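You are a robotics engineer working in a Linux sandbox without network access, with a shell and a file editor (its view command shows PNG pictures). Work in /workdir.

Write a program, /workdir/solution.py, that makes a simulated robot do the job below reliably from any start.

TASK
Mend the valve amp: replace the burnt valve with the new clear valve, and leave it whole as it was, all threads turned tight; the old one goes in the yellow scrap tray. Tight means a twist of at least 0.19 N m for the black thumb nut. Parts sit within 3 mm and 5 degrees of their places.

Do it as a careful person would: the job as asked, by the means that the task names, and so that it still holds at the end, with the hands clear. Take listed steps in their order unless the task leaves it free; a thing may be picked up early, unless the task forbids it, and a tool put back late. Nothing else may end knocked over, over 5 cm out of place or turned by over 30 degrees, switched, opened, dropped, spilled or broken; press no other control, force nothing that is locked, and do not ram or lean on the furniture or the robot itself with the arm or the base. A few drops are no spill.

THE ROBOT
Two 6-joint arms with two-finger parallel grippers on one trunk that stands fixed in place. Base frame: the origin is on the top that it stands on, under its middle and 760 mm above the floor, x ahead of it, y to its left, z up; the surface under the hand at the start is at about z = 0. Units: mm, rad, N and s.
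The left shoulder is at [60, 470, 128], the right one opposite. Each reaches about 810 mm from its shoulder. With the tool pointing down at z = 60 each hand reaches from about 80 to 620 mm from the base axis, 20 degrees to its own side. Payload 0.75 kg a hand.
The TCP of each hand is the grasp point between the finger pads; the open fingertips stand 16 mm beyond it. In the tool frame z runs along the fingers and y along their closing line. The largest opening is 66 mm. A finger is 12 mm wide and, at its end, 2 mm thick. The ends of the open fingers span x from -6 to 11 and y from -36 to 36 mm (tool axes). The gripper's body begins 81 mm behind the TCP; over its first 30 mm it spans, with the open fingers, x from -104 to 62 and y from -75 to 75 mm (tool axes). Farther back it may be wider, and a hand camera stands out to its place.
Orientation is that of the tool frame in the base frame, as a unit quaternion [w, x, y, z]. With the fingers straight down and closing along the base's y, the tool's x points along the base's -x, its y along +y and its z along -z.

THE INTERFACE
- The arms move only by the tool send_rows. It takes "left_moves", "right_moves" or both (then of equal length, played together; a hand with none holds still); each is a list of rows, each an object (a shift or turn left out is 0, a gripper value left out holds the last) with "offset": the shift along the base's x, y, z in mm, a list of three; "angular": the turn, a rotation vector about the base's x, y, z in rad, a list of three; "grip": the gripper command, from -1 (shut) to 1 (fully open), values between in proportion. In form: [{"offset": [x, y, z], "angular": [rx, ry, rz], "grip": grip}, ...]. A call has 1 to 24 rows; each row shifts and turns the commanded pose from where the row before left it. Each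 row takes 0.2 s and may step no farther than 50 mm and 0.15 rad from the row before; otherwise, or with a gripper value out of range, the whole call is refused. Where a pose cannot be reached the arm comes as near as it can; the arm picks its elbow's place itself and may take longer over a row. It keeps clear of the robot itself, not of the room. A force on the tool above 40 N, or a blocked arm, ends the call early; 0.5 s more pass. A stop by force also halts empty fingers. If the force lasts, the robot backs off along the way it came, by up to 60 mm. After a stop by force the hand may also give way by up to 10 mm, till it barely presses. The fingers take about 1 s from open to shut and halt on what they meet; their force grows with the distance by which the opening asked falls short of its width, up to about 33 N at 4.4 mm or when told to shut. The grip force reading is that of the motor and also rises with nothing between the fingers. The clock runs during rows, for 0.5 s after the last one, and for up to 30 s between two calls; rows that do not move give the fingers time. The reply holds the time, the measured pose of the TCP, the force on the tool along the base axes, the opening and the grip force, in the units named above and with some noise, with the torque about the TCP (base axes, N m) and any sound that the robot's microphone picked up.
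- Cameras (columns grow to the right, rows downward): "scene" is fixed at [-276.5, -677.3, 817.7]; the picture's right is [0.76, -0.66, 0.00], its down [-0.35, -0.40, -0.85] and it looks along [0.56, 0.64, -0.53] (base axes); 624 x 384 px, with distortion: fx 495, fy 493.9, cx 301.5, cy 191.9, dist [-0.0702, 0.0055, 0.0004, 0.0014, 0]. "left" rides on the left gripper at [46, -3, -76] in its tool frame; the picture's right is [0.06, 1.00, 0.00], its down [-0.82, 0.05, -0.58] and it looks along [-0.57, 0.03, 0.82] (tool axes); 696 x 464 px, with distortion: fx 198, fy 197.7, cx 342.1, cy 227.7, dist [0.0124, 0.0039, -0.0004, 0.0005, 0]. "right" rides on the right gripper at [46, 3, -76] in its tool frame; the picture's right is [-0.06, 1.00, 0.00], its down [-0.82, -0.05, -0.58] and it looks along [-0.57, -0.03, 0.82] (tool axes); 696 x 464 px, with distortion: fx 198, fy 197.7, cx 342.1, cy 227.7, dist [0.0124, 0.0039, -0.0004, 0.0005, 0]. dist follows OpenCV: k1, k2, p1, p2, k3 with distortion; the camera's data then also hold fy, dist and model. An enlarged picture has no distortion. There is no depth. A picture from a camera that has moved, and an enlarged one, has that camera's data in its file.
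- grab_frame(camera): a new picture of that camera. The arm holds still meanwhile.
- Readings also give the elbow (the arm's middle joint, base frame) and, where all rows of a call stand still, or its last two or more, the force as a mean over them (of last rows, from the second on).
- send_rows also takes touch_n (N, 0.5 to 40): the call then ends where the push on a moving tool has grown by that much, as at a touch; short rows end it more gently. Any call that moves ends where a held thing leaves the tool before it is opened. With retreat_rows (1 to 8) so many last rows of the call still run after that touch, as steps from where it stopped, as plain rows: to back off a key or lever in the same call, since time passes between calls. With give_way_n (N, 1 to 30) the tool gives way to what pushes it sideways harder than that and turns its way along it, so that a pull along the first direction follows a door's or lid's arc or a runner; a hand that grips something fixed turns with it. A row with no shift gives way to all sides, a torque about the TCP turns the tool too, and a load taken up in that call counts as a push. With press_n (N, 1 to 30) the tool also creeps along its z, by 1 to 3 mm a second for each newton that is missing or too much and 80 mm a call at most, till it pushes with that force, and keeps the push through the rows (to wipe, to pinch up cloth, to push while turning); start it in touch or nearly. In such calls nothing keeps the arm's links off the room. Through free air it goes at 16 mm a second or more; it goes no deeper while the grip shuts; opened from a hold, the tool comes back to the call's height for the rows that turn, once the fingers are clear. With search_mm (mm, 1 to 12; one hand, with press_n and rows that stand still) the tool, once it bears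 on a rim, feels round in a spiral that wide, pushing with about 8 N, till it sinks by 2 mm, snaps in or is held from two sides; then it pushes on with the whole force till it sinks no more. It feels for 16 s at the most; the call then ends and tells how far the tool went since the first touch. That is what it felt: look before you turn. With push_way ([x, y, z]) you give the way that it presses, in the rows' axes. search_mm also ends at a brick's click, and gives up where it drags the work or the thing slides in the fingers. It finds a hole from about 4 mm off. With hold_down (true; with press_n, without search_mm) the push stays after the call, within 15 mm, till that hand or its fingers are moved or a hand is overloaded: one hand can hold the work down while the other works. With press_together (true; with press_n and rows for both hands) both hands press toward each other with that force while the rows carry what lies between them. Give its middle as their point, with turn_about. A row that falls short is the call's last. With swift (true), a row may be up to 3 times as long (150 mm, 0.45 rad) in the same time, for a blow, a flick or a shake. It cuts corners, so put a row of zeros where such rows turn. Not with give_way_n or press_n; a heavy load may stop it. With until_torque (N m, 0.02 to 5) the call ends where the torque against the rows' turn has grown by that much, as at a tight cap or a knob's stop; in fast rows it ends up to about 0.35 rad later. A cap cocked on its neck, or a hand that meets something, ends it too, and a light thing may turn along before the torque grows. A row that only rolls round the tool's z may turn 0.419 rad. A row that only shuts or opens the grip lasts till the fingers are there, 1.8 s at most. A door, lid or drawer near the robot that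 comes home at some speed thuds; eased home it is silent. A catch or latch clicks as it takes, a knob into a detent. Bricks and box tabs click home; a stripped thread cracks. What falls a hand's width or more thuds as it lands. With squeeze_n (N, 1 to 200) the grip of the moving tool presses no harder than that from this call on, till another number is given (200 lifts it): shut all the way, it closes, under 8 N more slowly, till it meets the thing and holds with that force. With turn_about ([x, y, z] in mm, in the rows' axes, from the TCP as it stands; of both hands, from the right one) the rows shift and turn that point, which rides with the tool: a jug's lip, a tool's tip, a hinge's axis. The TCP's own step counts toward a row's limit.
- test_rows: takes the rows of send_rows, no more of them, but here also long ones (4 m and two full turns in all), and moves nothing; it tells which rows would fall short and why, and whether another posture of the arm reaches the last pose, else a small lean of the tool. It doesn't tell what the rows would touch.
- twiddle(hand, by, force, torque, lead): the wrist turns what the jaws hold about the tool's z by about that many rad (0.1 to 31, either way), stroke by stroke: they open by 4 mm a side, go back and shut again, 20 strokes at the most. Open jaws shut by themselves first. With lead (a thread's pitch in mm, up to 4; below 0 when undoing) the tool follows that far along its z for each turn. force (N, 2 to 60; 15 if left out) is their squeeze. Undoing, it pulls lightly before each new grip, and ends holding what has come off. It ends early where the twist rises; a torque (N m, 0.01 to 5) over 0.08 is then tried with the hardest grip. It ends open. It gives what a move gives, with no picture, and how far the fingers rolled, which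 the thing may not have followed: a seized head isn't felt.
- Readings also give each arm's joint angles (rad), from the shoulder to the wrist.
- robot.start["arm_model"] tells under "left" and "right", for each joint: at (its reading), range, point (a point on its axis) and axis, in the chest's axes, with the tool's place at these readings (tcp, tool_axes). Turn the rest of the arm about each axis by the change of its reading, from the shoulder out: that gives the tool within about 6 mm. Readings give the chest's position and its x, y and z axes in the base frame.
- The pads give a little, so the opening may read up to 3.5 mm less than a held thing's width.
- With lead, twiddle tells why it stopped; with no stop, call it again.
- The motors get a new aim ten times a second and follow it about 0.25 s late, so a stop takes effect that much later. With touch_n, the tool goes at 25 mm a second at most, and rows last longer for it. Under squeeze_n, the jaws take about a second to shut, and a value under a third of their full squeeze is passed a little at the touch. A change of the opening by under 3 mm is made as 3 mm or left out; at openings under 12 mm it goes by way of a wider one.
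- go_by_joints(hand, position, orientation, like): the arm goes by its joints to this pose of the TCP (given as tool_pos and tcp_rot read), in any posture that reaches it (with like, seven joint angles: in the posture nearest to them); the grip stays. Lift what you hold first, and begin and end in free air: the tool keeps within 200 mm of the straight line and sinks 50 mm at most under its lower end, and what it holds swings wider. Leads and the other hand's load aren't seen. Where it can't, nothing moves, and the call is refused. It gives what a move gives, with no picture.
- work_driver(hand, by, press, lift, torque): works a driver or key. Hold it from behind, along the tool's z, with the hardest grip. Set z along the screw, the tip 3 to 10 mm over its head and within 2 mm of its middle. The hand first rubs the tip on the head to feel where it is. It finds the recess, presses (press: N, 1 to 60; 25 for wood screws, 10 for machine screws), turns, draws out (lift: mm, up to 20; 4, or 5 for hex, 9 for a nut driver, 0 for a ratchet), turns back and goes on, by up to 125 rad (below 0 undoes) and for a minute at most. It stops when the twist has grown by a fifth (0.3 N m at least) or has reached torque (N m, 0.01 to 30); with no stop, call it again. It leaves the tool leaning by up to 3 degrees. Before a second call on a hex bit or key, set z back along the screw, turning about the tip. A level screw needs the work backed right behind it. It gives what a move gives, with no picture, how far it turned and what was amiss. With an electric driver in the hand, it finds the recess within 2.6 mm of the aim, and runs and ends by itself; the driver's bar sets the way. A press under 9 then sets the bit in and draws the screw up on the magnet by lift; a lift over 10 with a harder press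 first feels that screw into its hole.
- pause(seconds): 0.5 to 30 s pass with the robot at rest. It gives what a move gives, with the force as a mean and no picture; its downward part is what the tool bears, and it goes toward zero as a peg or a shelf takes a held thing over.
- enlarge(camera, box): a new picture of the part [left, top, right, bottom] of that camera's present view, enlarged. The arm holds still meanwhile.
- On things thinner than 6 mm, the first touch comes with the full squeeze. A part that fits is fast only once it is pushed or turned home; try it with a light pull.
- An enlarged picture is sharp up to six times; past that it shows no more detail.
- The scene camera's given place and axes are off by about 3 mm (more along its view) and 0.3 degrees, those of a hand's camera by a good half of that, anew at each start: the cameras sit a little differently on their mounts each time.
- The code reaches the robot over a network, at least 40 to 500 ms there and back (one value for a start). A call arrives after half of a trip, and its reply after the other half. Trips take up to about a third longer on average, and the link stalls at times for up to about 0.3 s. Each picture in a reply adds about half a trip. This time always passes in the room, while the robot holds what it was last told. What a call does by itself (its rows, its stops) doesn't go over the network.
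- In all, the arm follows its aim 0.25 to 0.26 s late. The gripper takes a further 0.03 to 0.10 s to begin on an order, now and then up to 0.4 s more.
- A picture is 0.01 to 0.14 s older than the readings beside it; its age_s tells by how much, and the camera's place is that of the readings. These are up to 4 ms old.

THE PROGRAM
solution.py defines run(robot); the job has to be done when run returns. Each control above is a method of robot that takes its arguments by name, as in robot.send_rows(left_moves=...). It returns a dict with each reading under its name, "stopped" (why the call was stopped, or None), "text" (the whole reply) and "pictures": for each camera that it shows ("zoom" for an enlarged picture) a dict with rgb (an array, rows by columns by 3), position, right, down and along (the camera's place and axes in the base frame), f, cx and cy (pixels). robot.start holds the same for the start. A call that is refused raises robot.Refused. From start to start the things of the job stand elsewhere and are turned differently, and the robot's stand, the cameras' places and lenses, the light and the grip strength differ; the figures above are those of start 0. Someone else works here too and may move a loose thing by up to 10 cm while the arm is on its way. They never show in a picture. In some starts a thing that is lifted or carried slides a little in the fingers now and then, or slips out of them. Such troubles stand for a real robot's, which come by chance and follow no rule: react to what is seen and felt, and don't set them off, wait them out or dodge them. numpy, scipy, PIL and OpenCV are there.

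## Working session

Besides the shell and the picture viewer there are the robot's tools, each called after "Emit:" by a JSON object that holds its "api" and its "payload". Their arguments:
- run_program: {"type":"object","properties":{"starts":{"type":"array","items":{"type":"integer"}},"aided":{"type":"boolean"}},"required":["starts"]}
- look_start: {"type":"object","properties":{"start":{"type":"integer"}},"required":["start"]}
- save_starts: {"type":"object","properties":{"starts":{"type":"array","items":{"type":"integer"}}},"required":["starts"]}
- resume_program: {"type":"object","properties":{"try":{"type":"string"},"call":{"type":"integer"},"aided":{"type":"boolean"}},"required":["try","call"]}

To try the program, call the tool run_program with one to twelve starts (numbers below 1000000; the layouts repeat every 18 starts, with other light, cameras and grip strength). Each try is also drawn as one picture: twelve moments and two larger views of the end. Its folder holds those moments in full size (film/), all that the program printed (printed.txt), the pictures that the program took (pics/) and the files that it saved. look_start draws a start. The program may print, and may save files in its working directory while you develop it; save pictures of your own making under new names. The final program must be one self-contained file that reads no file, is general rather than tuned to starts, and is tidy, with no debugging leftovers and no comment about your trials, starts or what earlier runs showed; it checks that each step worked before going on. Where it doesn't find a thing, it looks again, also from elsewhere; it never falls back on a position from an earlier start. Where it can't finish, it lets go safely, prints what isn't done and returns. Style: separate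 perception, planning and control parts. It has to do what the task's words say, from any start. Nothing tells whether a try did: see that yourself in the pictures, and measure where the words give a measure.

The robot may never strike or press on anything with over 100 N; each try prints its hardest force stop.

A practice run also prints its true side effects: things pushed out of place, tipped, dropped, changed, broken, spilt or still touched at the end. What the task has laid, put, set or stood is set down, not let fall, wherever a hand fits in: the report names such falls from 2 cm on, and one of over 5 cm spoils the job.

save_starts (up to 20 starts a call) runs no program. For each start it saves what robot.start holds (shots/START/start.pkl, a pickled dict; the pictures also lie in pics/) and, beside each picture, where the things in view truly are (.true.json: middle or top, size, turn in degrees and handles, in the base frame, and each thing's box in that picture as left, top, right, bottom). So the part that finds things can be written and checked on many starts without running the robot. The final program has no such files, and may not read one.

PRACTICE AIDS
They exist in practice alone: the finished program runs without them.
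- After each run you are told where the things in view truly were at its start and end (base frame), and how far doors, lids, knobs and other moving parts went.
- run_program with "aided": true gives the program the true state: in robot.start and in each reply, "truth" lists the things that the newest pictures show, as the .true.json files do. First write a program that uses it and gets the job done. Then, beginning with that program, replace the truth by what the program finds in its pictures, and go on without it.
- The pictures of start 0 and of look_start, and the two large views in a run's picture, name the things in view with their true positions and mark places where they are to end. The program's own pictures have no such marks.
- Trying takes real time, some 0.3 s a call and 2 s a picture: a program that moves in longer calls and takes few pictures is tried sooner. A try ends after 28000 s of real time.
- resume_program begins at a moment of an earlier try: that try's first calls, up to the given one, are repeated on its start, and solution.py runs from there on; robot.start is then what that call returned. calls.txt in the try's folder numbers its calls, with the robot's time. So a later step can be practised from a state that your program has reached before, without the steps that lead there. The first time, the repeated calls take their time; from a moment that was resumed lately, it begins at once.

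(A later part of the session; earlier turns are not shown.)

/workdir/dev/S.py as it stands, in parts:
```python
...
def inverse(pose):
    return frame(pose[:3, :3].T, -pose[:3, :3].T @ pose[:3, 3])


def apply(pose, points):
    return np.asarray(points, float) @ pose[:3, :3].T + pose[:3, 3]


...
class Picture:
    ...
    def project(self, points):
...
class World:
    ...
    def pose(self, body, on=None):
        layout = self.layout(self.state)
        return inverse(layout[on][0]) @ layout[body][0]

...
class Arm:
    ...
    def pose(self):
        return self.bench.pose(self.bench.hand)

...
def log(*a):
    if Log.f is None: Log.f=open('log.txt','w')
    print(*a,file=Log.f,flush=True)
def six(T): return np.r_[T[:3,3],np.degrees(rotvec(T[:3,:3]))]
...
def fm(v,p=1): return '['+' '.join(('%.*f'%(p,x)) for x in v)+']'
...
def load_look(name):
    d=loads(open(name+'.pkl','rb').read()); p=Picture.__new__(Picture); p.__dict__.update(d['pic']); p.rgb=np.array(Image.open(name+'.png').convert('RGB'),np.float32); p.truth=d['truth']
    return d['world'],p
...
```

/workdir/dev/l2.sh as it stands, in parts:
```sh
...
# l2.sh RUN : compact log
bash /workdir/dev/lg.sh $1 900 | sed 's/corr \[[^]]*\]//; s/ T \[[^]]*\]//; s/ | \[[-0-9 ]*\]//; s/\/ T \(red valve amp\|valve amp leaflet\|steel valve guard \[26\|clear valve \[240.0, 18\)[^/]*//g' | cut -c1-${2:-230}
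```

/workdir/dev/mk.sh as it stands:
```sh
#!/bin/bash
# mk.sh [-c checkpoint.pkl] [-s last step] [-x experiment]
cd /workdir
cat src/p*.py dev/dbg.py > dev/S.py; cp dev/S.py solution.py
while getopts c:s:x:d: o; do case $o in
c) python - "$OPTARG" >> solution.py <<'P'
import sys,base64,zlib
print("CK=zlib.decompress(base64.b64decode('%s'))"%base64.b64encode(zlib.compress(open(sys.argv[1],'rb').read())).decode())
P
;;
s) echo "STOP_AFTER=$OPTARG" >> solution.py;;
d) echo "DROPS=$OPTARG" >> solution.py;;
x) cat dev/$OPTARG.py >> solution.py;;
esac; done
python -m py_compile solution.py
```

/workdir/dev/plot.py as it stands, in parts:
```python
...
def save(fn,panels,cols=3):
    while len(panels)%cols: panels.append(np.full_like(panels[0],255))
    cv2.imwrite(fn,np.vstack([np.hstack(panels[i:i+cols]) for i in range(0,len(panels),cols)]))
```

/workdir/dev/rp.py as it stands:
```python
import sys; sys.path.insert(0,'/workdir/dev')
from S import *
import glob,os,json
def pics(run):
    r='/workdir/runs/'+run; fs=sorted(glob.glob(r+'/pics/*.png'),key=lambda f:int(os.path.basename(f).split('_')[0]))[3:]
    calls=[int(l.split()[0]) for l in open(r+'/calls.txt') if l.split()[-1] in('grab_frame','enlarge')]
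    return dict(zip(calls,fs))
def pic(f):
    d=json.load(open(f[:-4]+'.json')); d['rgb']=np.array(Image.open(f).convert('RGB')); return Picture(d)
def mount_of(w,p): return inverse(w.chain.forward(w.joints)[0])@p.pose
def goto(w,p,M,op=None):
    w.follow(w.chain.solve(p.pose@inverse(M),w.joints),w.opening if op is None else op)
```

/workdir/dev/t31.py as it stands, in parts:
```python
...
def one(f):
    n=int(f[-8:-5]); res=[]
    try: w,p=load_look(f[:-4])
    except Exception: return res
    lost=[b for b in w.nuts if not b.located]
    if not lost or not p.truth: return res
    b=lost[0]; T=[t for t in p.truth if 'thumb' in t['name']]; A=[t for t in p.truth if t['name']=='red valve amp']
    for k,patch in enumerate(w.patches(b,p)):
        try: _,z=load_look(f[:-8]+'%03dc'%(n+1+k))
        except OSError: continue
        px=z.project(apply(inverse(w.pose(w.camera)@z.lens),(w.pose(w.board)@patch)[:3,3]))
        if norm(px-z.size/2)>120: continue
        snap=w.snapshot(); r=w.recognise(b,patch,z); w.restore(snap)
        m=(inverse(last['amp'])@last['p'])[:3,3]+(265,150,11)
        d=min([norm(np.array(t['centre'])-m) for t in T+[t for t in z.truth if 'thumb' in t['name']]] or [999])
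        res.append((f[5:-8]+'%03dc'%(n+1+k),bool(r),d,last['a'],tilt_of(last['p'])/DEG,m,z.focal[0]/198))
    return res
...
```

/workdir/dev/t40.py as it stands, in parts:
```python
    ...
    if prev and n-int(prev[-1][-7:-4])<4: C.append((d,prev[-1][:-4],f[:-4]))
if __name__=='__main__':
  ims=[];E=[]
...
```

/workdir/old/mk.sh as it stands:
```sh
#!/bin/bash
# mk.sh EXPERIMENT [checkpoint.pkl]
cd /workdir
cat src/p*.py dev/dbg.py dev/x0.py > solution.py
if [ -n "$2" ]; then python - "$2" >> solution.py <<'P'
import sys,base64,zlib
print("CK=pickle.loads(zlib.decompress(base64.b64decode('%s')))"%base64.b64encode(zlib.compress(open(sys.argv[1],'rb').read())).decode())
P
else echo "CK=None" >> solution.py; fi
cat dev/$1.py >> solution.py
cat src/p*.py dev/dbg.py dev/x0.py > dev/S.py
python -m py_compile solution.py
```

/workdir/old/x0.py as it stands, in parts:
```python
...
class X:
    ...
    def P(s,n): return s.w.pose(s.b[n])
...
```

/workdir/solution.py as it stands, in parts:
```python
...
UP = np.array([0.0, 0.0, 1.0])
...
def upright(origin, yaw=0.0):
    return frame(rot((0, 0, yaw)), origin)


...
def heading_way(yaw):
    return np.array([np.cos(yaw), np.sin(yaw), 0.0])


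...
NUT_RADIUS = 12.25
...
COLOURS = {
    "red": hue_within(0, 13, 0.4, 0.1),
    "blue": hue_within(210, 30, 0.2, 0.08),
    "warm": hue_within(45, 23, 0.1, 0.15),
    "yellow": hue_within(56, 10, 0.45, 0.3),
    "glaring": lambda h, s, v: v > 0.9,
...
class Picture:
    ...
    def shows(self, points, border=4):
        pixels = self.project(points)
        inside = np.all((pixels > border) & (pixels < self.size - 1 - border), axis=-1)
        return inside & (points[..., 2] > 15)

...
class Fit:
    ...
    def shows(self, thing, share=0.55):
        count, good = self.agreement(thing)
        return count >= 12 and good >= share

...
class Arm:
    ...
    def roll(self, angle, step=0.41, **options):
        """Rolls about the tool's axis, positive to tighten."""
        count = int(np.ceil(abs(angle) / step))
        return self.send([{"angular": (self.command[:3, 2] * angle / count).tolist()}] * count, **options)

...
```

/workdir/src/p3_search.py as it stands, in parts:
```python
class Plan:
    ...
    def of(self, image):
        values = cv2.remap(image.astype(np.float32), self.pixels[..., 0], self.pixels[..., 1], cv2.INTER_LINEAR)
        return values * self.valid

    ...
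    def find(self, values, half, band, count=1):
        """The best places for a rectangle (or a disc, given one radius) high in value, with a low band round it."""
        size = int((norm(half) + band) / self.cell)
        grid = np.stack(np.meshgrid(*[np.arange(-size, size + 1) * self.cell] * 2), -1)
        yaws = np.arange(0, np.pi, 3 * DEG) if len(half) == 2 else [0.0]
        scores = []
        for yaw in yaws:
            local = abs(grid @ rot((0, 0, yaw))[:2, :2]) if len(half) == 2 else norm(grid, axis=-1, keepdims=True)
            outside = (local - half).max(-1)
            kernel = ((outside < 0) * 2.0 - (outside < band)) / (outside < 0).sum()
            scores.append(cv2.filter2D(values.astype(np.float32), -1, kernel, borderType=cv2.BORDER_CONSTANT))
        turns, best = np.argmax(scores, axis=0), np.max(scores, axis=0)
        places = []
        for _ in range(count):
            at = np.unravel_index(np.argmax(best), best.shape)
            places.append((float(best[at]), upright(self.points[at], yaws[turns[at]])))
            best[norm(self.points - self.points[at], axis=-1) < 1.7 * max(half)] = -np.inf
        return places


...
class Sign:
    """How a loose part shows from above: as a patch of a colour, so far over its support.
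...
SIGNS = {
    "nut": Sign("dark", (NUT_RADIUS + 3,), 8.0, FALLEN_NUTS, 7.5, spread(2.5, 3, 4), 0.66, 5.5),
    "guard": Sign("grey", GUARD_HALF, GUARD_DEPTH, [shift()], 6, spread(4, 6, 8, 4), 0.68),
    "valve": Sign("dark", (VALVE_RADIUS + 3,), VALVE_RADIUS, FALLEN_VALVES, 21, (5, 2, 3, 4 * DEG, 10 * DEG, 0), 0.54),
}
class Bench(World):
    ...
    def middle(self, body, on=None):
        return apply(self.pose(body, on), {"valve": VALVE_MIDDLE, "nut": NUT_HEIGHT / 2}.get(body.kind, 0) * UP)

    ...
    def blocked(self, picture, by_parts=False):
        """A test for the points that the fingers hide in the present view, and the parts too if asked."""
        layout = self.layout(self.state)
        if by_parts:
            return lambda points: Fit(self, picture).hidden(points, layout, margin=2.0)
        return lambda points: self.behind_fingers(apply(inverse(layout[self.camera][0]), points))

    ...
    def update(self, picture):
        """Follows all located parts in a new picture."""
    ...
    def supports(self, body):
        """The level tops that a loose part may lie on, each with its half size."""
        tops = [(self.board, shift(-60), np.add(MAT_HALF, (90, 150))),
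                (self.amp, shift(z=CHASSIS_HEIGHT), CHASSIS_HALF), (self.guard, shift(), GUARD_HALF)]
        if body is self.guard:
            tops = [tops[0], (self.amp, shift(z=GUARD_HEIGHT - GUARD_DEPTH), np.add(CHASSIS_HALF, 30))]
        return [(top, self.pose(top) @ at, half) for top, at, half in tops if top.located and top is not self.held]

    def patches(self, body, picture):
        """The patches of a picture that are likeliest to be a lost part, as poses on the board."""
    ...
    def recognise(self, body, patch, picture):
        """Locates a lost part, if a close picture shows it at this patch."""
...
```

```bash
cd /workdir && awk '/^#461/{f=1} f' runs/084_start101/log.txt | grep -v "lag\|settled\|^- " | cut -c1-150 | sed 's/board:.*| hand/hand/' | head -64; cd dev; python - <<'E'
from rp import *
out=[]
for f in sorted(glob.glob('/workdir/runs/084_start101/L*s.pkl'))[3:19]:
    w,p=load_look(f[:-4]); q=p.project(apply(inverse(w.pose(w.camera)),np.array([245,291,20.])))
    x,y=q.astype(int)
    if 40<x<650 and 40<y<420:
        im=cv2.resize(p.rgb[y-40:y+40,x-40:x+40].astype(np.uint8),None,fx=3,fy=3,interpolation=cv2.INTER_CUBIC)
        cv2.putText(im,f[-9:-4],(2,14),0,0.5,(255,255,0)); out.append(im)
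while len(out)%5: out.append(out[0]*0)
Image.fromarray(np.vstack([np.hstack(out[i:i+5]) for i in range(0,len(out),5)])).save('/workdir/v/n.png')
E
```

```text
#461 9r [9.0 -31.1 4.1] 0.00 t 642.9 p [241.6 292.1 40.7] J6 1.204 F [-2.7 1.8 0.2] T [0.01 0.02 -0.11] op 0.0 4.4  
#462 6r [-2.1 3.5 169.1] -0.00 t 644.8 p [241.8 291.6 204.5] J6 1.433 F [-0.4 -0.7 -2.5] T [-0.04 -0.05 -0.02] op 0.0 4.2  
#463 1r [0.0 0.0 0.0] 0.00 g66 t 646.5 p [242.3 292.7 206.4] J6 1.440 F [-1.9 -0.5 -2.2] T [0.02 -0.04 0.02] op 66.0 0.1  
#464 look hand [-22.7 143.0 196.5 -15.0 10.4 51.8] corr [0.1 0.4 0.2 0.0 -0.0 -0.0]
   not shown nut1 66/0.26
   patches nut1 ['[263 327 19]', '[245 305 19]', '[233 266 69]', '[283 450 19]']
   not shown nut1 67/0.07
   not shown nut1 64/0.25
   not shown nut1 135/0.29
   not shown nut1 54/0.19
#470 10r [-1.1 7.3 84.7] -0.90 t 653.0 p [243.8 298.9 288.7] J6 0.805 F [0.1 0.5 -3.1] T [-0.05 -0.02 0.06] op 66.0 0.1  
#471 look hand [-21.5 149.4 278.8 -0.1 -0.1 0.4] corr [0.0 0.1 0.3 -0.0 -0.1 0.0]
   not shown nut1 50/0.24
   patches nut1 ['[188 307 19]', '[185 430 19]', '[190 380 19]', '[285 377 19]']
   not shown nut1 53/0.43
   not shown nut1 49/0.49
   not shown nut1 52/0.17
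   not shown nut1 50/0.00
#477 3r [-22.8 -9.7 -5.5] 0.00 t 658.5 p [223.9 288.0 288.9] J6 0.883 F [2.5 -2.0 1.8] T [0.03 -0.01 -0.02] op 66.0 0.1  
#478 look hand [-41.2 138.6 279.0 -0.1 0.2 -0.0] corr [0.1 0.1 0.1 -0.0 -0.1 -0.1]
   not shown nut1 50/0.14
   patches nut1 ['[185 365 19]', '[220 214 69]', '[233 367 19]', '[260 370 19]']
   not shown nut1 52/0.38
   not shown nut1 115/0.17
   not shown nut1 102/0.02
   not shown nut1 49/0.02
#484 6r [105.4 -1.9 2.4] 0.00 t 664.2 p [323.2 287.1 288.4] J6 0.654 F [-3.6 1.9 -3.7] T [-0.04 -0.03 0.05] op 66.0 0.1  
#485 look hand [58.3 137.6 278.5 -0.1 0.2 0.1] corr [0.3 -0.1 0.1 0.0 -0.0 -0.1]
   not shown nut1 52/0.21
   patches nut1 ['[223 264 69]', '[270 282 19]', '[353 367 19]', '[235 270 19]']
   not shown nut1 65/0.38
   not shown nut1 53/0.55
   not shown nut1 50/0.22
#491 9r [-204.5 4.0 -3.0] 0.00 t 670.5 p [122.5 288.5 289.1] J6 1.286 F [1.7 -2.0 1.3] T [-0.07 -0.02 -0.05] op 66.0 0.1  
#492 look hand [-142.2 139.3 278.9 -0.1 -0.1 0.1] corr [0.2 0.2 -0.0 -0.1 -0.1 0.1]
   not shown nut1 46/0.28
   patches nut1 ['[92 427 8]', '[230 272 19]', '[218 211 69]', '[102 375 8]']
   not shown nut1 46/0.24
   not shown nut1 20/0.45
   not shown nut1 105/0.19
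   not shown nut1 100/0.33
#498 8r [106.5 131.5 3.3] -0.00 t 676.5 p [224.3 422.3 289.5] J6 0.325 F [-2.3 -0.3 -3.0] T [0.00 0.09 0.04] op 66.0 0.1  
#499 look hand [-40.8 272.7 279.3 0.1 -0.3 -0.4] corr [0.2 0.2 0.3 0.0 -0.1 -0.0]
   not shown nut1 48/0.23
   patches nut1 ['[220 144 69]', '[223 74 69]', '[220 174 69]', '[223 106 69]']
   not shown nut1 66/0.06
   not shown nut1 69/0.17
   not shown nut1 63/0.03
   not shown nut1 86/0.10
#505 11r [-5.3 -271.9 -0.4] 0.01 t 682.3 p [222.3 152.3 288.2] J6 1.152 F [-1.8 4.0 -2.9] T [-0.05 -0.04 -0.05] op 66.0 0.0  
#506 look hand [-42.5 3.1 278.7 0.3 -0.1 0.3] corr [-0.1 0.0 0.2 -0.1 0.1 0.0]
   not shown nut1 65/0.05
   patches nut1 ['[220 249 69]', '[220 209 69]', '[223 69 69]', '[220 166 69]']
   not shown nut1 83/0.19
   not shown nut1 80/0.05
   not shown nut1 91/0.19
   not shown nut1 92/0.08
#512 12r [105.0 272.6 0.5] -0.01 t 688.4 p [325.2 421.8 289.2] J6 0.227 F [-2.4 0.2 -2.8] T [0.04 0.07 0.01] op 66.0 0.0  
#513 look hand [60.0 272.1 278.9 -0.1 -0.2 0.0] corr [0.0 -0.1 -0.0 0.0 0.0 0.1]
   not shown nut1 50/0.20
   patches nut1 ['[225 270 19]', '[353 540 8]', '[253 224 69]', '[235 254 69]']
   not shown nut1 77/0.51
   not shown nut1 46/0.20
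   not shown nut1 56/0.14
```

View /workdir/v/n.png

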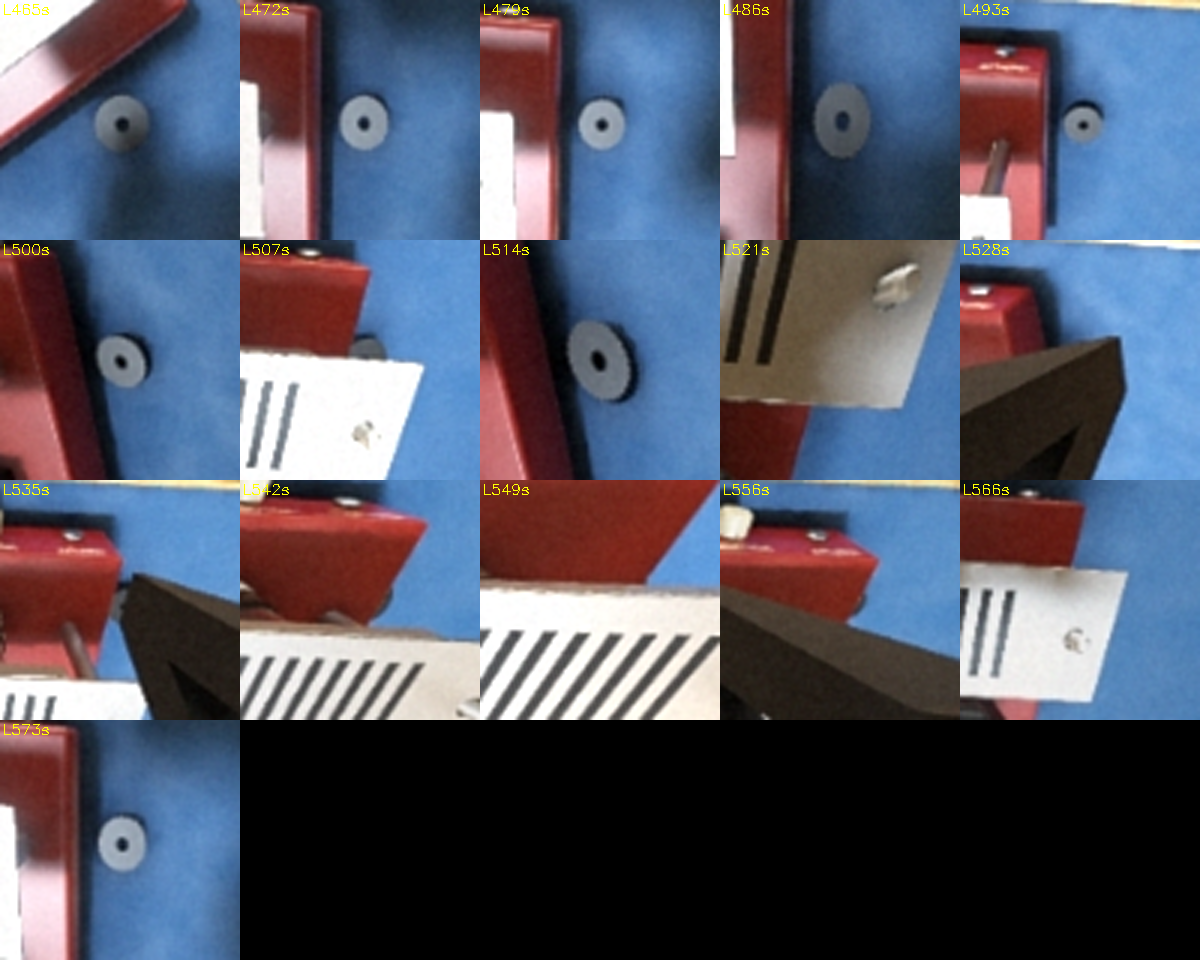

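```bash
cd /workdir && sed -n 1,75p src/p3_perception.py; grep -n "def slide" -A32 src/p3_perception.py; grep -n "NUT" src/p2_parts.py; sed -n 1,30p src/p1_geometry.py
```

```text
# ======================================================================================
# Perception
# ======================================================================================

def brightness(rgb):
    return rgb.sum(-1) + 45.0


CUES = {
    "blue": lambda c: 3 * (c[..., 2] - c[..., 0]) / brightness(c),
    "warm": lambda c: 3 * (c[..., 0] - c[..., 2]) / brightness(c),
    "red": lambda c: 3 * (c[..., 0] - (c[..., 1] + c[..., 2]) / 2) / brightness(c),
    "light": lambda c: np.log(brightness(c)),
    "dark": lambda c: -np.log(brightness(c)),
}


def hue_within(centre, width, least_saturation, least_value):
    return lambda h, s, v: (abs(wrap(h - centre, 360)) < width) & (s > least_saturation) & (v > least_value)


COLOURS = {
    "red": hue_within(0, 13, 0.4, 0.1),
    "blue": hue_within(210, 30, 0.2, 0.08),
    "warm": hue_within(45, 23, 0.1, 0.15),
    "yellow": hue_within(56, 10, 0.45, 0.3),
    "glaring": lambda h, s, v: v > 0.9,
    "grey": lambda h, s, v: s * v < 0.22 * v + 0.03,
    "dark": lambda h, s, v: v < 0.65 * cv2.morphologyEx(v, cv2.MORPH_CLOSE, np.ones((35, 35), np.uint8)),
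}


class Picture:
    """One picture with its lens. Points are given in the camera's own frame."""

    def __init__(self, data):
        self.rgb = np.asarray(data["rgb"], np.float32)
        self.size = np.array(self.rgb.shape[1::-1])
        self.focal = np.array([data["f"], data.get("fy", data["f"])])
        self.centre = np.array([data["cx"], data["cy"]])
        self.dist = np.array(data.get("dist", np.zeros(5)), float)
        self.pose = axes_frame([data["right"], data["down"], data["along"]], data["position"])
        self.lens = np.eye(4)

    def project(self, points):
        depth = np.maximum(points[..., 2], 1.0)
        x, y = points[..., 0] / depth, points[..., 1] / depth
        k1, k2, p1, p2, k3 = self.dist
        r2 = np.minimum(x * x + y * y, 6.0)
        gain = 1 + r2 * (k1 + r2 * (k2 + r2 * k3))
        bent = np.stack([x * gain + 2 * p1 * x * y + p2 * (r2 + 2 * x * x),
                         y * gain + 2 * p2 * x * y + p1 * (r2 + 2 * y * y)], -1)
        return bent * self.focal + self.centre

    def shows(self, points, border=4):
        pixels = self.project(points)
        inside = np.all((pixels > border) & (pixels < self.size - 1 - border), axis=-1)
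        return inside & (points[..., 2] > 15)

    def colours(self, pixels):
        pixels = pixels.astype(np.float32)
        return cv2.remap(self.rgb, pixels[..., 0], pixels[..., 1], cv2.INTER_LINEAR,
                         borderMode=cv2.BORDER_REPLICATE)

    def mask(self, colour):
        """Where the picture has this colour."""
        smooth = cv2.GaussianBlur(self.rgb, (0, 0), 0.8) / 255
        return COLOURS[colour](*cv2.split(cv2.cvtColor(smooth, cv2.COLOR_RGB2HSV)))

    def find_edges(self, pixels, normals, cue, reach):
        """Searches along each outward normal; gives the way to the best edge, and its strength."""
        steps = np.arange(-reach - 4, reach + 4.01, 0.5)
        lines = pixels[:, None] + steps[:, None] * normals[:, None]
279:    def slide(self, body, reach):
280-        """Shifts a body's outline sideways by up to reach mm. Gives the best contrast along it, and that shift."""
281-        steps = np.arange(-reach, reach + 0.1, 1.5)
282-        shifts = np.stack(np.meshgrid(steps, steps, [0.0]), -1).reshape(-1, 3)
283-        to_camera = inverse(self.world.pose(self.world.camera) @ self.picture.lens)
284-        total, count = np.zeros(len(shifts)), 20
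285-        for _, solid, points, _, normals in self.visible([(body, solid) for solid in body.solids if solid.cue]):
286-            pixels = self.picture.project(apply(to_camera, apply(self.world.pose(body), points) + shifts[:, None]))
287-            across = normals * self.picture.focal[0] / 300
288-            inner, outer = self.picture.colours(pixels - across), self.picture.colours(pixels + across)
289-            contrast = (1.7 * norm(inner - outer, axis=-1) / brightness((inner + outer) / 2) if solid.cue == "any"
290-                        else CUES[solid.cue](inner) - CUES[solid.cue](outer))
291-            total, count = total + np.clip(contrast, 0, 0.4).sum(1), count + len(points)
292-        return total.max() / count, shifts[np.argmax(total)]
293-
294-    def misfit(self, edges, layout):
295-        """The misfit in pixels, its change with the state, and the misfit that is to be expected."""
296-        (pose, sway), (camera, camera_sway) = layout[edges.body], layout[self.world.camera]
297-        camera = camera @ self.picture.lens
298-        points = apply(pose, edges.points)
299-        seen = apply(inverse(camera), points)
300-        error = np.sum((self.picture.project(seen) - edges.pixels) * edges.normals, axis=1)
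301-        scale = self.picture.focal[0] / seen[:, 2:]
302-        pull = scale * np.column_stack([edges.normals, -np.sum(edges.normals * seen[:, :2], axis=1) / seen[:, 2]])
303-        pull = pull @ camera[:3, :3].T
304-        slope = np.hstack([pull, np.cross(points, pull)]) @ (sway - camera_sway)
305-        return error, slope, np.hypot(0.35, 0.15 * norm(pull, axis=1))
306-
307-    def solve(self, reach):
308-        prior, cov = self.world.state, self.world.cov
309-        for _ in range(4 if self.edges else 0):
310-            layout = self.world.layout(self.state)
311-            error, slope, noise = map(np.concatenate, zip(*(self.misfit(e, layout) for e in self.edges)))
73:NUT_RADIUS = 12.25
74:NUT_HEIGHT = 12.0
111:NUT = [Solid(cylinder(NUT_RADIUS, [0, NUT_HEIGHT]), "any", 6),
112:       Solid(cylinder(NUT_RADIUS, [NUT_HEIGHT]), "any", 3),
113:       Solid(cylinder(3.2, [NUT_HEIGHT]), "dark", 3)]
"""Mend the valve amp: guard off, burnt valve to the scrap tray, new valve in, guard and nuts back.

Units are mm, rad, N and s. Poses are 4 x 4 matrices, twists are (shift, turn) six-vectors.
"""
from contextlib import suppress

import cv2
import numpy as np
from numpy.linalg import norm
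from scipy.ndimage import gaussian_filter1d, value_indices
from scipy.spatial import ConvexHull, cKDTree
from scipy.spatial.transform import Rotation

DEG = np.pi / 180
UP = np.array([0.0, 0.0, 1.0])


class Trouble(Exception):
    """A step did not work."""


# ======================================================================================
# Geometry
# ======================================================================================

def rot(vector):
    return cv2.Rodrigues(np.array(vector, float))[0]


def rotvec(matrix):
```

```bash
cd /workdir && python - <<'E'
p='src/p3_search.py'; s=open(p).read()
old="""        turns, best = np.argmax(scores, axis=0), np.max(scores, axis=0)
        places = []
        for _ in range(count):
            at = np.unravel_index(np.argmax(best), best.shape)
            places.append((float(best[at]), upright(self.points[at], yaws[turns[at]])))
            best[norm(self.points - self.points[at], axis=-1) < 1.7 * max(half)] = -np.inf
        return places
"""
new='''        return self.peaks(scores, yaws, 1.7 * max(half), count)

    def find_discs(self, rgb, radius, count):
        """The best places for a disc of any colour that stands out from its ground nearly all round."""
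        image, rim = np.stack([self.of(np.log(layer + 15)) for layer in cv2.split(rgb)], -1), []
        for yaw in np.radians(range(0, 360, 30)):
            inner, outer = (np.round(share * radius / self.cell * heading_way(yaw)[:2]) for share in (0.6, 1.4))
            rim.append(np.roll(image, inner.astype(int), (0, 1)) - np.roll(image, outer.astype(int), (0, 1)))
        mean = np.mean(rim, axis=0)
        contrasts = np.sort(np.sum(rim * mean, axis=-1), axis=0) / (norm(mean, axis=-1) + 0.05)
        return self.peaks([contrasts[2] * self.valid], [0.0], 1.7 * radius, count)

    def peaks(self, scores, yaws, spacing, count):
        """The highest scores that lie this far apart, with their poses, of a map of scores for each yaw."""
        turns, best, places = np.argmax(scores, axis=0), np.max(scores, axis=0), []
        for _ in range(count):
            at = np.unravel_index(np.argmax(best), best.shape)
            places.append((float(best[at]), upright(self.points[at], yaws[turns[at]])))
            best[norm(self.points - self.points[at], axis=-1) < spacing] = -np.inf
        return places
'''
assert s.count(old)==1; s=s.replace(old,new)
open(p,'w').write(s)
E
bash dev/mk.sh; cat src/p*.py > /dev/null; cat bak/src_v10/p*.py > solution.py; cd dev; cat > t_nd.py <<'E'
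from rp import *
from multiprocessing import Pool
def one(f):
    try: w,p=load_look(f[:-4])
    except Exception as e: return []
    if p.focal[0]>250 or w.pose(w.hand)[2,3]<190 or not w.amp.located: return []
    out=[]
    try:
        w.update(p)
        for n in w.nuts:
            if n.located and n.parent is w.board: at=w.middle(n)
            elif not n.located and p.truth:
                T=[t for t in p.truth if 'nut' in t['name'] and t['centre'][2]<150]; B=[t for t in p.truth if 'red valve amp' in t['name']]
                T=[t for t in T if not any(m.located and norm(w.middle(m)-t['centre'])<15 for m in w.nuts)]
                if len(T)!=1: continue
                at=apply(w.pose(w.board),np.array(T[0]['centre'])-(265,150,11))
            else: continue
            if not p.shows(apply(inverse(w.pose(w.camera)),at),12) or w.blocked(p)(at[None]+[(0,0,0),(14,0,0),(-14,0,0),(0,14,0),(0,-14,0)]).any(): continue
            was=n.located; n.located=False; n.last_seen=at+(60,40,0)
            if w.blocked(p,True)(at[None]+[(0,0,7)]).any(): n.located=was; continue
            d=[norm((w.pose(w.board)@x)[:2,3]-at[:2]) for x in w.patches(n,p)]
            hid=w.blocked(p,True); rated=[]; t0=time.time()
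            for top,surface,half in w.supports(n):
                plan=w.plan(p,surface[:3,3]+8*UP,max(half)+35,2.5)
                for sc,pa in plan.find_discs(p.rgb,NUT_RADIUS,10):
                    pt=pa[:3,3]
                    if np.all(abs(apply(inverse(surface),pt)[:2])<half) and not hid(pt[None]): rated.append((sc,norm(pt[:2]-at[:2])))
            rated.sort(reverse=True); k=[i for i,r in enumerate(rated) if r[1]<9]
            out.append((f[14:-4],was,min(d+[99])<9,k[0] if k else 99,rated[k[0]][0] if k else 0,max([r[0] for r in rated if r[1]>=9]+[0]),time.time()-t0,norm(at[:2]-w.pose(w.camera)[:2,3])))
            n.located=was
    except Exception as e: return []
    return out
if __name__=='__main__':
    fs=[]
    for r in sorted(glob.glob('/workdir/runs/0[4-8]*')):
        a=sorted(glob.glob(r+'/L*[sd].pkl')); fs+=a[1:14]
    R=sum(Pool(os.cpu_count()).map(one,fs,2),[]); pickle.dump(R,open('/tmp/nd.pkl','wb'))
    print(len(fs),len(R),'old',np.mean([r[2] for r in R]),'disc top1',np.mean([r[3]<1 for r in R]),'top2',np.mean([r[3]<2 for r in R]),'either',np.mean([r[2] or r[3]<2 for r in R]),'t',np.mean([r[6] for r in R]))
    print('true',np.percentile([r[4] for r in R],[5,10,25,50,90]),'false',np.percentile([r[5] for r in R],[10,50,75,90]))
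    import collections; D=collections.defaultdict(list)
    for r in R: D[r[0].split('/')[0]].append(r)
    print('; '.join('%s n%d old%d new%d'%(k,len(v),sum(r[2] for r in v),sum(r[3]<2 for r in v)) for k,v in D.items()))
E
nproc; time OMP_NUM_THREADS=1 OPENBLAS_NUM_THREADS=1 python t_nd.py
```

```text
2
319 433 old 0.7575057736720554 disc top1 0.11547344110854503 top2 0.4942263279445728 either 0.766743648960739 t 0.14303303425636907
true [0.   0.   0.   0.75 1.03] false [0.65 1.09 1.23 1.36]
040_start115 n2 old2 new2; 041_start115 n21 old18 new11; 042_start115 n6 old6 new5; 045_start101 n10 old8 new4; 045_start102 n4 old1 new0; 045_start103 n4 old4 new0; 045_start104 n5 old5 new0; 047_start103 n3 old2 new0; 048_start101 n3 old1 new1; 049_start101 n7 old2 new2; 050_start103 n17 old9 new7; 051_start103 n8 old8 new8; 053_start115 n2 old2 new2; 054_start115 n2 old2 new2; 055_start115 n21 old18 new12; 057_start105 n7 old1 new1; 057_start106 n10 old5 new4; 057_start107 n16 old14 new10; 057_start108 n6 old6 new4; 059_start108 n4 old4 new0; 060_start105 n8 old8 new4; 061_start107 n14 old12 new6; 063_start107 n4 old2 new2; 073_start231 n20 old20 new16; 074_start231 n2 old2 new2; 075_start231 n22 old20 new9; 076_start231 n2 old2 new2; 077_start231 n4 old4 new2; 078_start231 n24 old19 new11; 079_start231 n16 old3 new0; 080_start101 n26 old16 new10; 080_start102 n23 old23 new18; 080_start103 n10 old10 new9; 080_start104 n23 old21 new17; 080_start105 n22 old11 new4; 080_start106 n24 old21 new13; 081_start103 n8 old8 new7; 082_start101 n14 old7 new6; 084_start101 n9 old1 new1
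real	1m49.997s
user	3m29.625s
sys	0m6.352s
```

```bash
cd /workdir && cp bak/src_v10/p3_search.py src/ && bash dev/mk.sh; cat bak/src_v10/p*.py > solution.py; cd dev; python - <<'E'
s=open('t_nd.py').read()
a=s.index("            d=[norm("); b=s.index("            n.located=was\n    except")
s=s[:a]+"""            res=[]
            for k,m in V.items():
                COLOURS['x']=m; SIGNS['nut'].colour='x'
                d=[i for i,x in enumerate(w.patches(n,p)) if norm((w.pose(w.board)@x)[:2,3]-at[:2])<9]; res.append(d[0] if d else 9)
            out.append((f[14:-4],was,res,at))
"""+s[b:]
s=s.replace("def one(f):","""close=lambda v: cv2.morphologyEx(v, cv2.MORPH_CLOSE, np.ones((35, 35), np.uint8))
dark=lambda h,s,v: v<0.65*close(v)
sat=lambda h,s,v: s<0.6*close(s)
chroma=lambda h,s,v: s*v<0.45*close(s*v)
V={'dark':dark,'dark|sat':lambda *a: dark(*a)|sat(*a),'max(.5dark,sat)':lambda *a: np.maximum(.5*dark(*a),sat(*a)),'max(.5dark,chroma)':lambda *a: np.maximum(.5*dark(*a),chroma(*a)),'mean3':lambda *a: (1.*dark(*a)+sat(*a)+chroma(*a))/3}
def one(f):""")
a=s.index("    print(len(fs)")
s=s[:a]+"""    A=np.array([r[2] for r in R]); print(list(V),len(A)); print('top4',(A<4).mean(0),'top1',(A<1).mean(0))
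    import collections; D=collections.defaultdict(list)
    for r in R: D[r[0].split('/')[0]].append(r[2])
    print('; '.join('%s n%d %s'%(k,len(v),(np.array(v)<4).sum(0)) for k,v in D.items()))
"""
open('t_nd.py','w').write(s)
E
time OMP_NUM_THREADS=1 OPENBLAS_NUM_THREADS=1 python t_nd.py
```

```text
['dark', 'dark|sat', 'max(.5dark,sat)', 'max(.5dark,chroma)', 'mean3'] 433
top4 [0.76 0.85 0.87 0.86 0.88] top1 [0.72 0.76 0.81 0.78 0.84]
040_start115 n2 [2 2 2 2 2]; 041_start115 n21 [18 21 21 21 21]; 042_start115 n6 [6 6 6 6 6]; 045_start101 n10 [ 8  9 10 10 10]; 045_start102 n4 [1 4 4 4 4]; 045_start103 n4 [4 3 3 4 4]; 045_start104 n5 [5 5 5 5 5]; 047_start103 n3 [2 2 2 2 1]; 048_start101 n3 [1 3 3 3 3]; 049_start101 n7 [2 7 7 7 7]; 050_start103 n17 [ 9 12 13 13 13]; 051_start103 n8 [8 8 8 8 8]; 053_start115 n2 [2 2 2 2 2]; 054_start115 n2 [2 2 2 2 2]; 055_start115 n21 [18 21 21 21 21]; 057_start105 n7 [1 5 7 7 7]; 057_start106 n10 [ 5 10 10 10 10]; 057_start107 n16 [14 14 15 14 16]; 057_start108 n6 [6 6 6 6 6]; 059_start108 n4 [4 4 4 4 4]; 060_start105 n8 [8 8 8 8 8]; 061_start107 n14 [12 11 13 11 14]; 063_start107 n4 [2 1 3 1 4]; 073_start231 n20 [20 20 20 20 20]; 074_start231 n2 [2 2 2 2 2]; 075_start231 n22 [20 22 22 22 22]; 076_start231 n2 [2 2 2 2 2]; 077_start231 n4 [4 4 4 4 4]; 078_start231 n24 [19 18 19 19 19]; 079_start231 n16 [3 5 4 3 3]; 080_start101 n26 [16 18 18 18 18]; 080_start102 n23 [23 23 23 23 23]; 080_start103 n10 [10 10 10 10 10]; 080_start104 n23 [21 23 23 23 23]; 080_start105 n22 [11 11 11 11 11]; 080_start106 n24 [21 21 20 21 21]; 081_start103 n8 [8 8 8 8 8]; 082_start101 n14 [7 7 7 7 7]; 084_start101 n9 [1 8 9 8 9]
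real	4m58.914s
user	9m20.654s
sys	0m28.723s
```

```bash
cd /workdir && python - <<'E'
p='src/p3_perception.py'; s=open(p).read()
old="""    "dark": lambda h, s, v: v < 0.65 * cv2.morphologyEx(v, cv2.MORPH_CLOSE, np.ones((35, 35), np.uint8)),
"""
new="""    "dark": lambda h, s, v: dips(v, 0.65),
    "dull": lambda h, s, v: np.mean([dips(v, 0.65), dips(s, 0.6), dips(s * v, 0.45)], axis=0),
"""
assert s.count(old)==1; s=s.replace(old,new)
old="""COLOURS = {
"""
new='''def dips(layer, share):
    """Where a layer of a picture is below this share of what it is round about."""
    return layer < share * cv2.morphologyEx(layer, cv2.MORPH_CLOSE, np.ones((35, 35), np.uint8))


COLOURS = {
'''
assert s.count(old)==1; s=s.replace(old,new)
open(p,'w').write(s)
p='src/p3_search.py'; s=open(p).read()
old='"nut": Sign("dark"'; assert s.count(old)==1; s=s.replace(old,'"nut": Sign("dull"')
open(p,'w').write(s)
E
bash dev/mk.sh; cat bak/src_v10/p*.py > solution.py; cd dev; cat > t_vd.py <<'E'
from rp import *
from multiprocessing import Pool
def one(f):
    try: w,p=load_look(f[:-4])
    except Exception as e: return []
    if p.focal[0]>250 or not p.truth or not w.amp.located: return []
    out=[]
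    for n in w.valves+[w.spare]:
        if n.located: continue
        T=[t for t in p.truth if t['name']==('clear valve' if n is w.spare else 'burnt valve') and t['tilt']>45]
        if len(T)!=1: continue
        at=apply(w.pose(w.board),np.array(T[0]['centre'])-(265,150,11))
        if not p.shows(apply(inverse(w.pose(w.camera)),at),25) or w.blocked(p)(at[None]+[(0,0,0),(24,0,0),(-24,0,0),(0,24,0),(0,-24,0)]).any(): continue
        n.last_seen=at+(60,40,0)
        if w.blocked(p,True)(at[None]+[(0,0,15)]).any(): continue
        res=[]
        for k in('dark','dull'):
            SIGNS['valve'].colour=k
            d=[i for i,x in enumerate(w.patches(n,p)) if 8<norm((w.pose(w.board)@x)[:2,3]-at[:2])<35]; res.append(d[0] if d else 9)
        out.append((f[14:-4],n is w.spare,res,at))
    return out
if __name__=='__main__':
    fs=[]
    for r in sorted(glob.glob('/workdir/runs/0[4-8]*')):
        a=sorted(glob.glob(r+'/L*s.pkl')); fs+=a[:14]
    R=sum(Pool(os.cpu_count()).map(one,fs,2),[])
    for sp in(0,1):
        A=np.array([r[2] for r in R if r[1]==sp]); print(sp,len(A),'top4',(A<4).mean(0),'top1',(A<1).mean(0))
    for f in sorted(glob.glob('/workdir/runs/084_start101/L*s.pkl'))[3:12]:
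        w,p=load_look(f[:-4]); n=w.nuts[1]; P=w.patches(n,p); _,c=load_look(f[:-5]+'c')
        ok=w.recognise(n,P[0],c); print(f[-9:],fm((w.pose(w.board)@P[0])[:3,3]),ok,ok and fm(six(w.pose(n))))
E
time OMP_NUM_THREADS=1 OPENBLAS_NUM_THREADS=1 python t_vd.py
```

```text
0 62 top4 [0.85 0.9 ] top1 [0.81 0.73]
1 10 top4 [0.7 0.9] top1 [0.4 0. ]
L465s.pkl [245.0 294.9 18.8] True [245.3 291.9 10.7 -0.2 -1.3 0.0]
L472s.pkl [245.0 292.3 18.8] True [246.3 291.3 10.2 -0.5 -4.4 0.0]
L479s.pkl [245.1 292.3 18.8] True [246.4 291.3 10.3 0.4 -1.2 -0.0]
L486s.pkl [245.0 287.3 18.8] True [244.7 291.7 10.4 1.4 2.4 0.0]
L493s.pkl [242.5 289.9 18.8] True [245.6 291.5 11.3 0.6 0.2 -0.0]
L500s.pkl [242.5 289.8 18.7] True [245.5 291.4 10.8 0.5 -1.2 -0.0]
L507s.pkl [241.8 242.3 159.7] False False
L514s.pkl [245.0 289.8 18.7] True [245.2 291.3 10.9 0.1 -0.2 0.0]
L521s.pkl [254.3 244.9 159.7] False False
real	0m30.216s
user	0m47.653s
sys	0m3.710s
```

```bash
cd /workdir && bash dev/mk.sh -d "{int(s):('mid',float(np.random.default_rng().uniform(0.05,0.97))) for s in np.random.default_rng().choice([1,2,5,6,9,10],3,replace=False)}"
```

```text
(no output)
```

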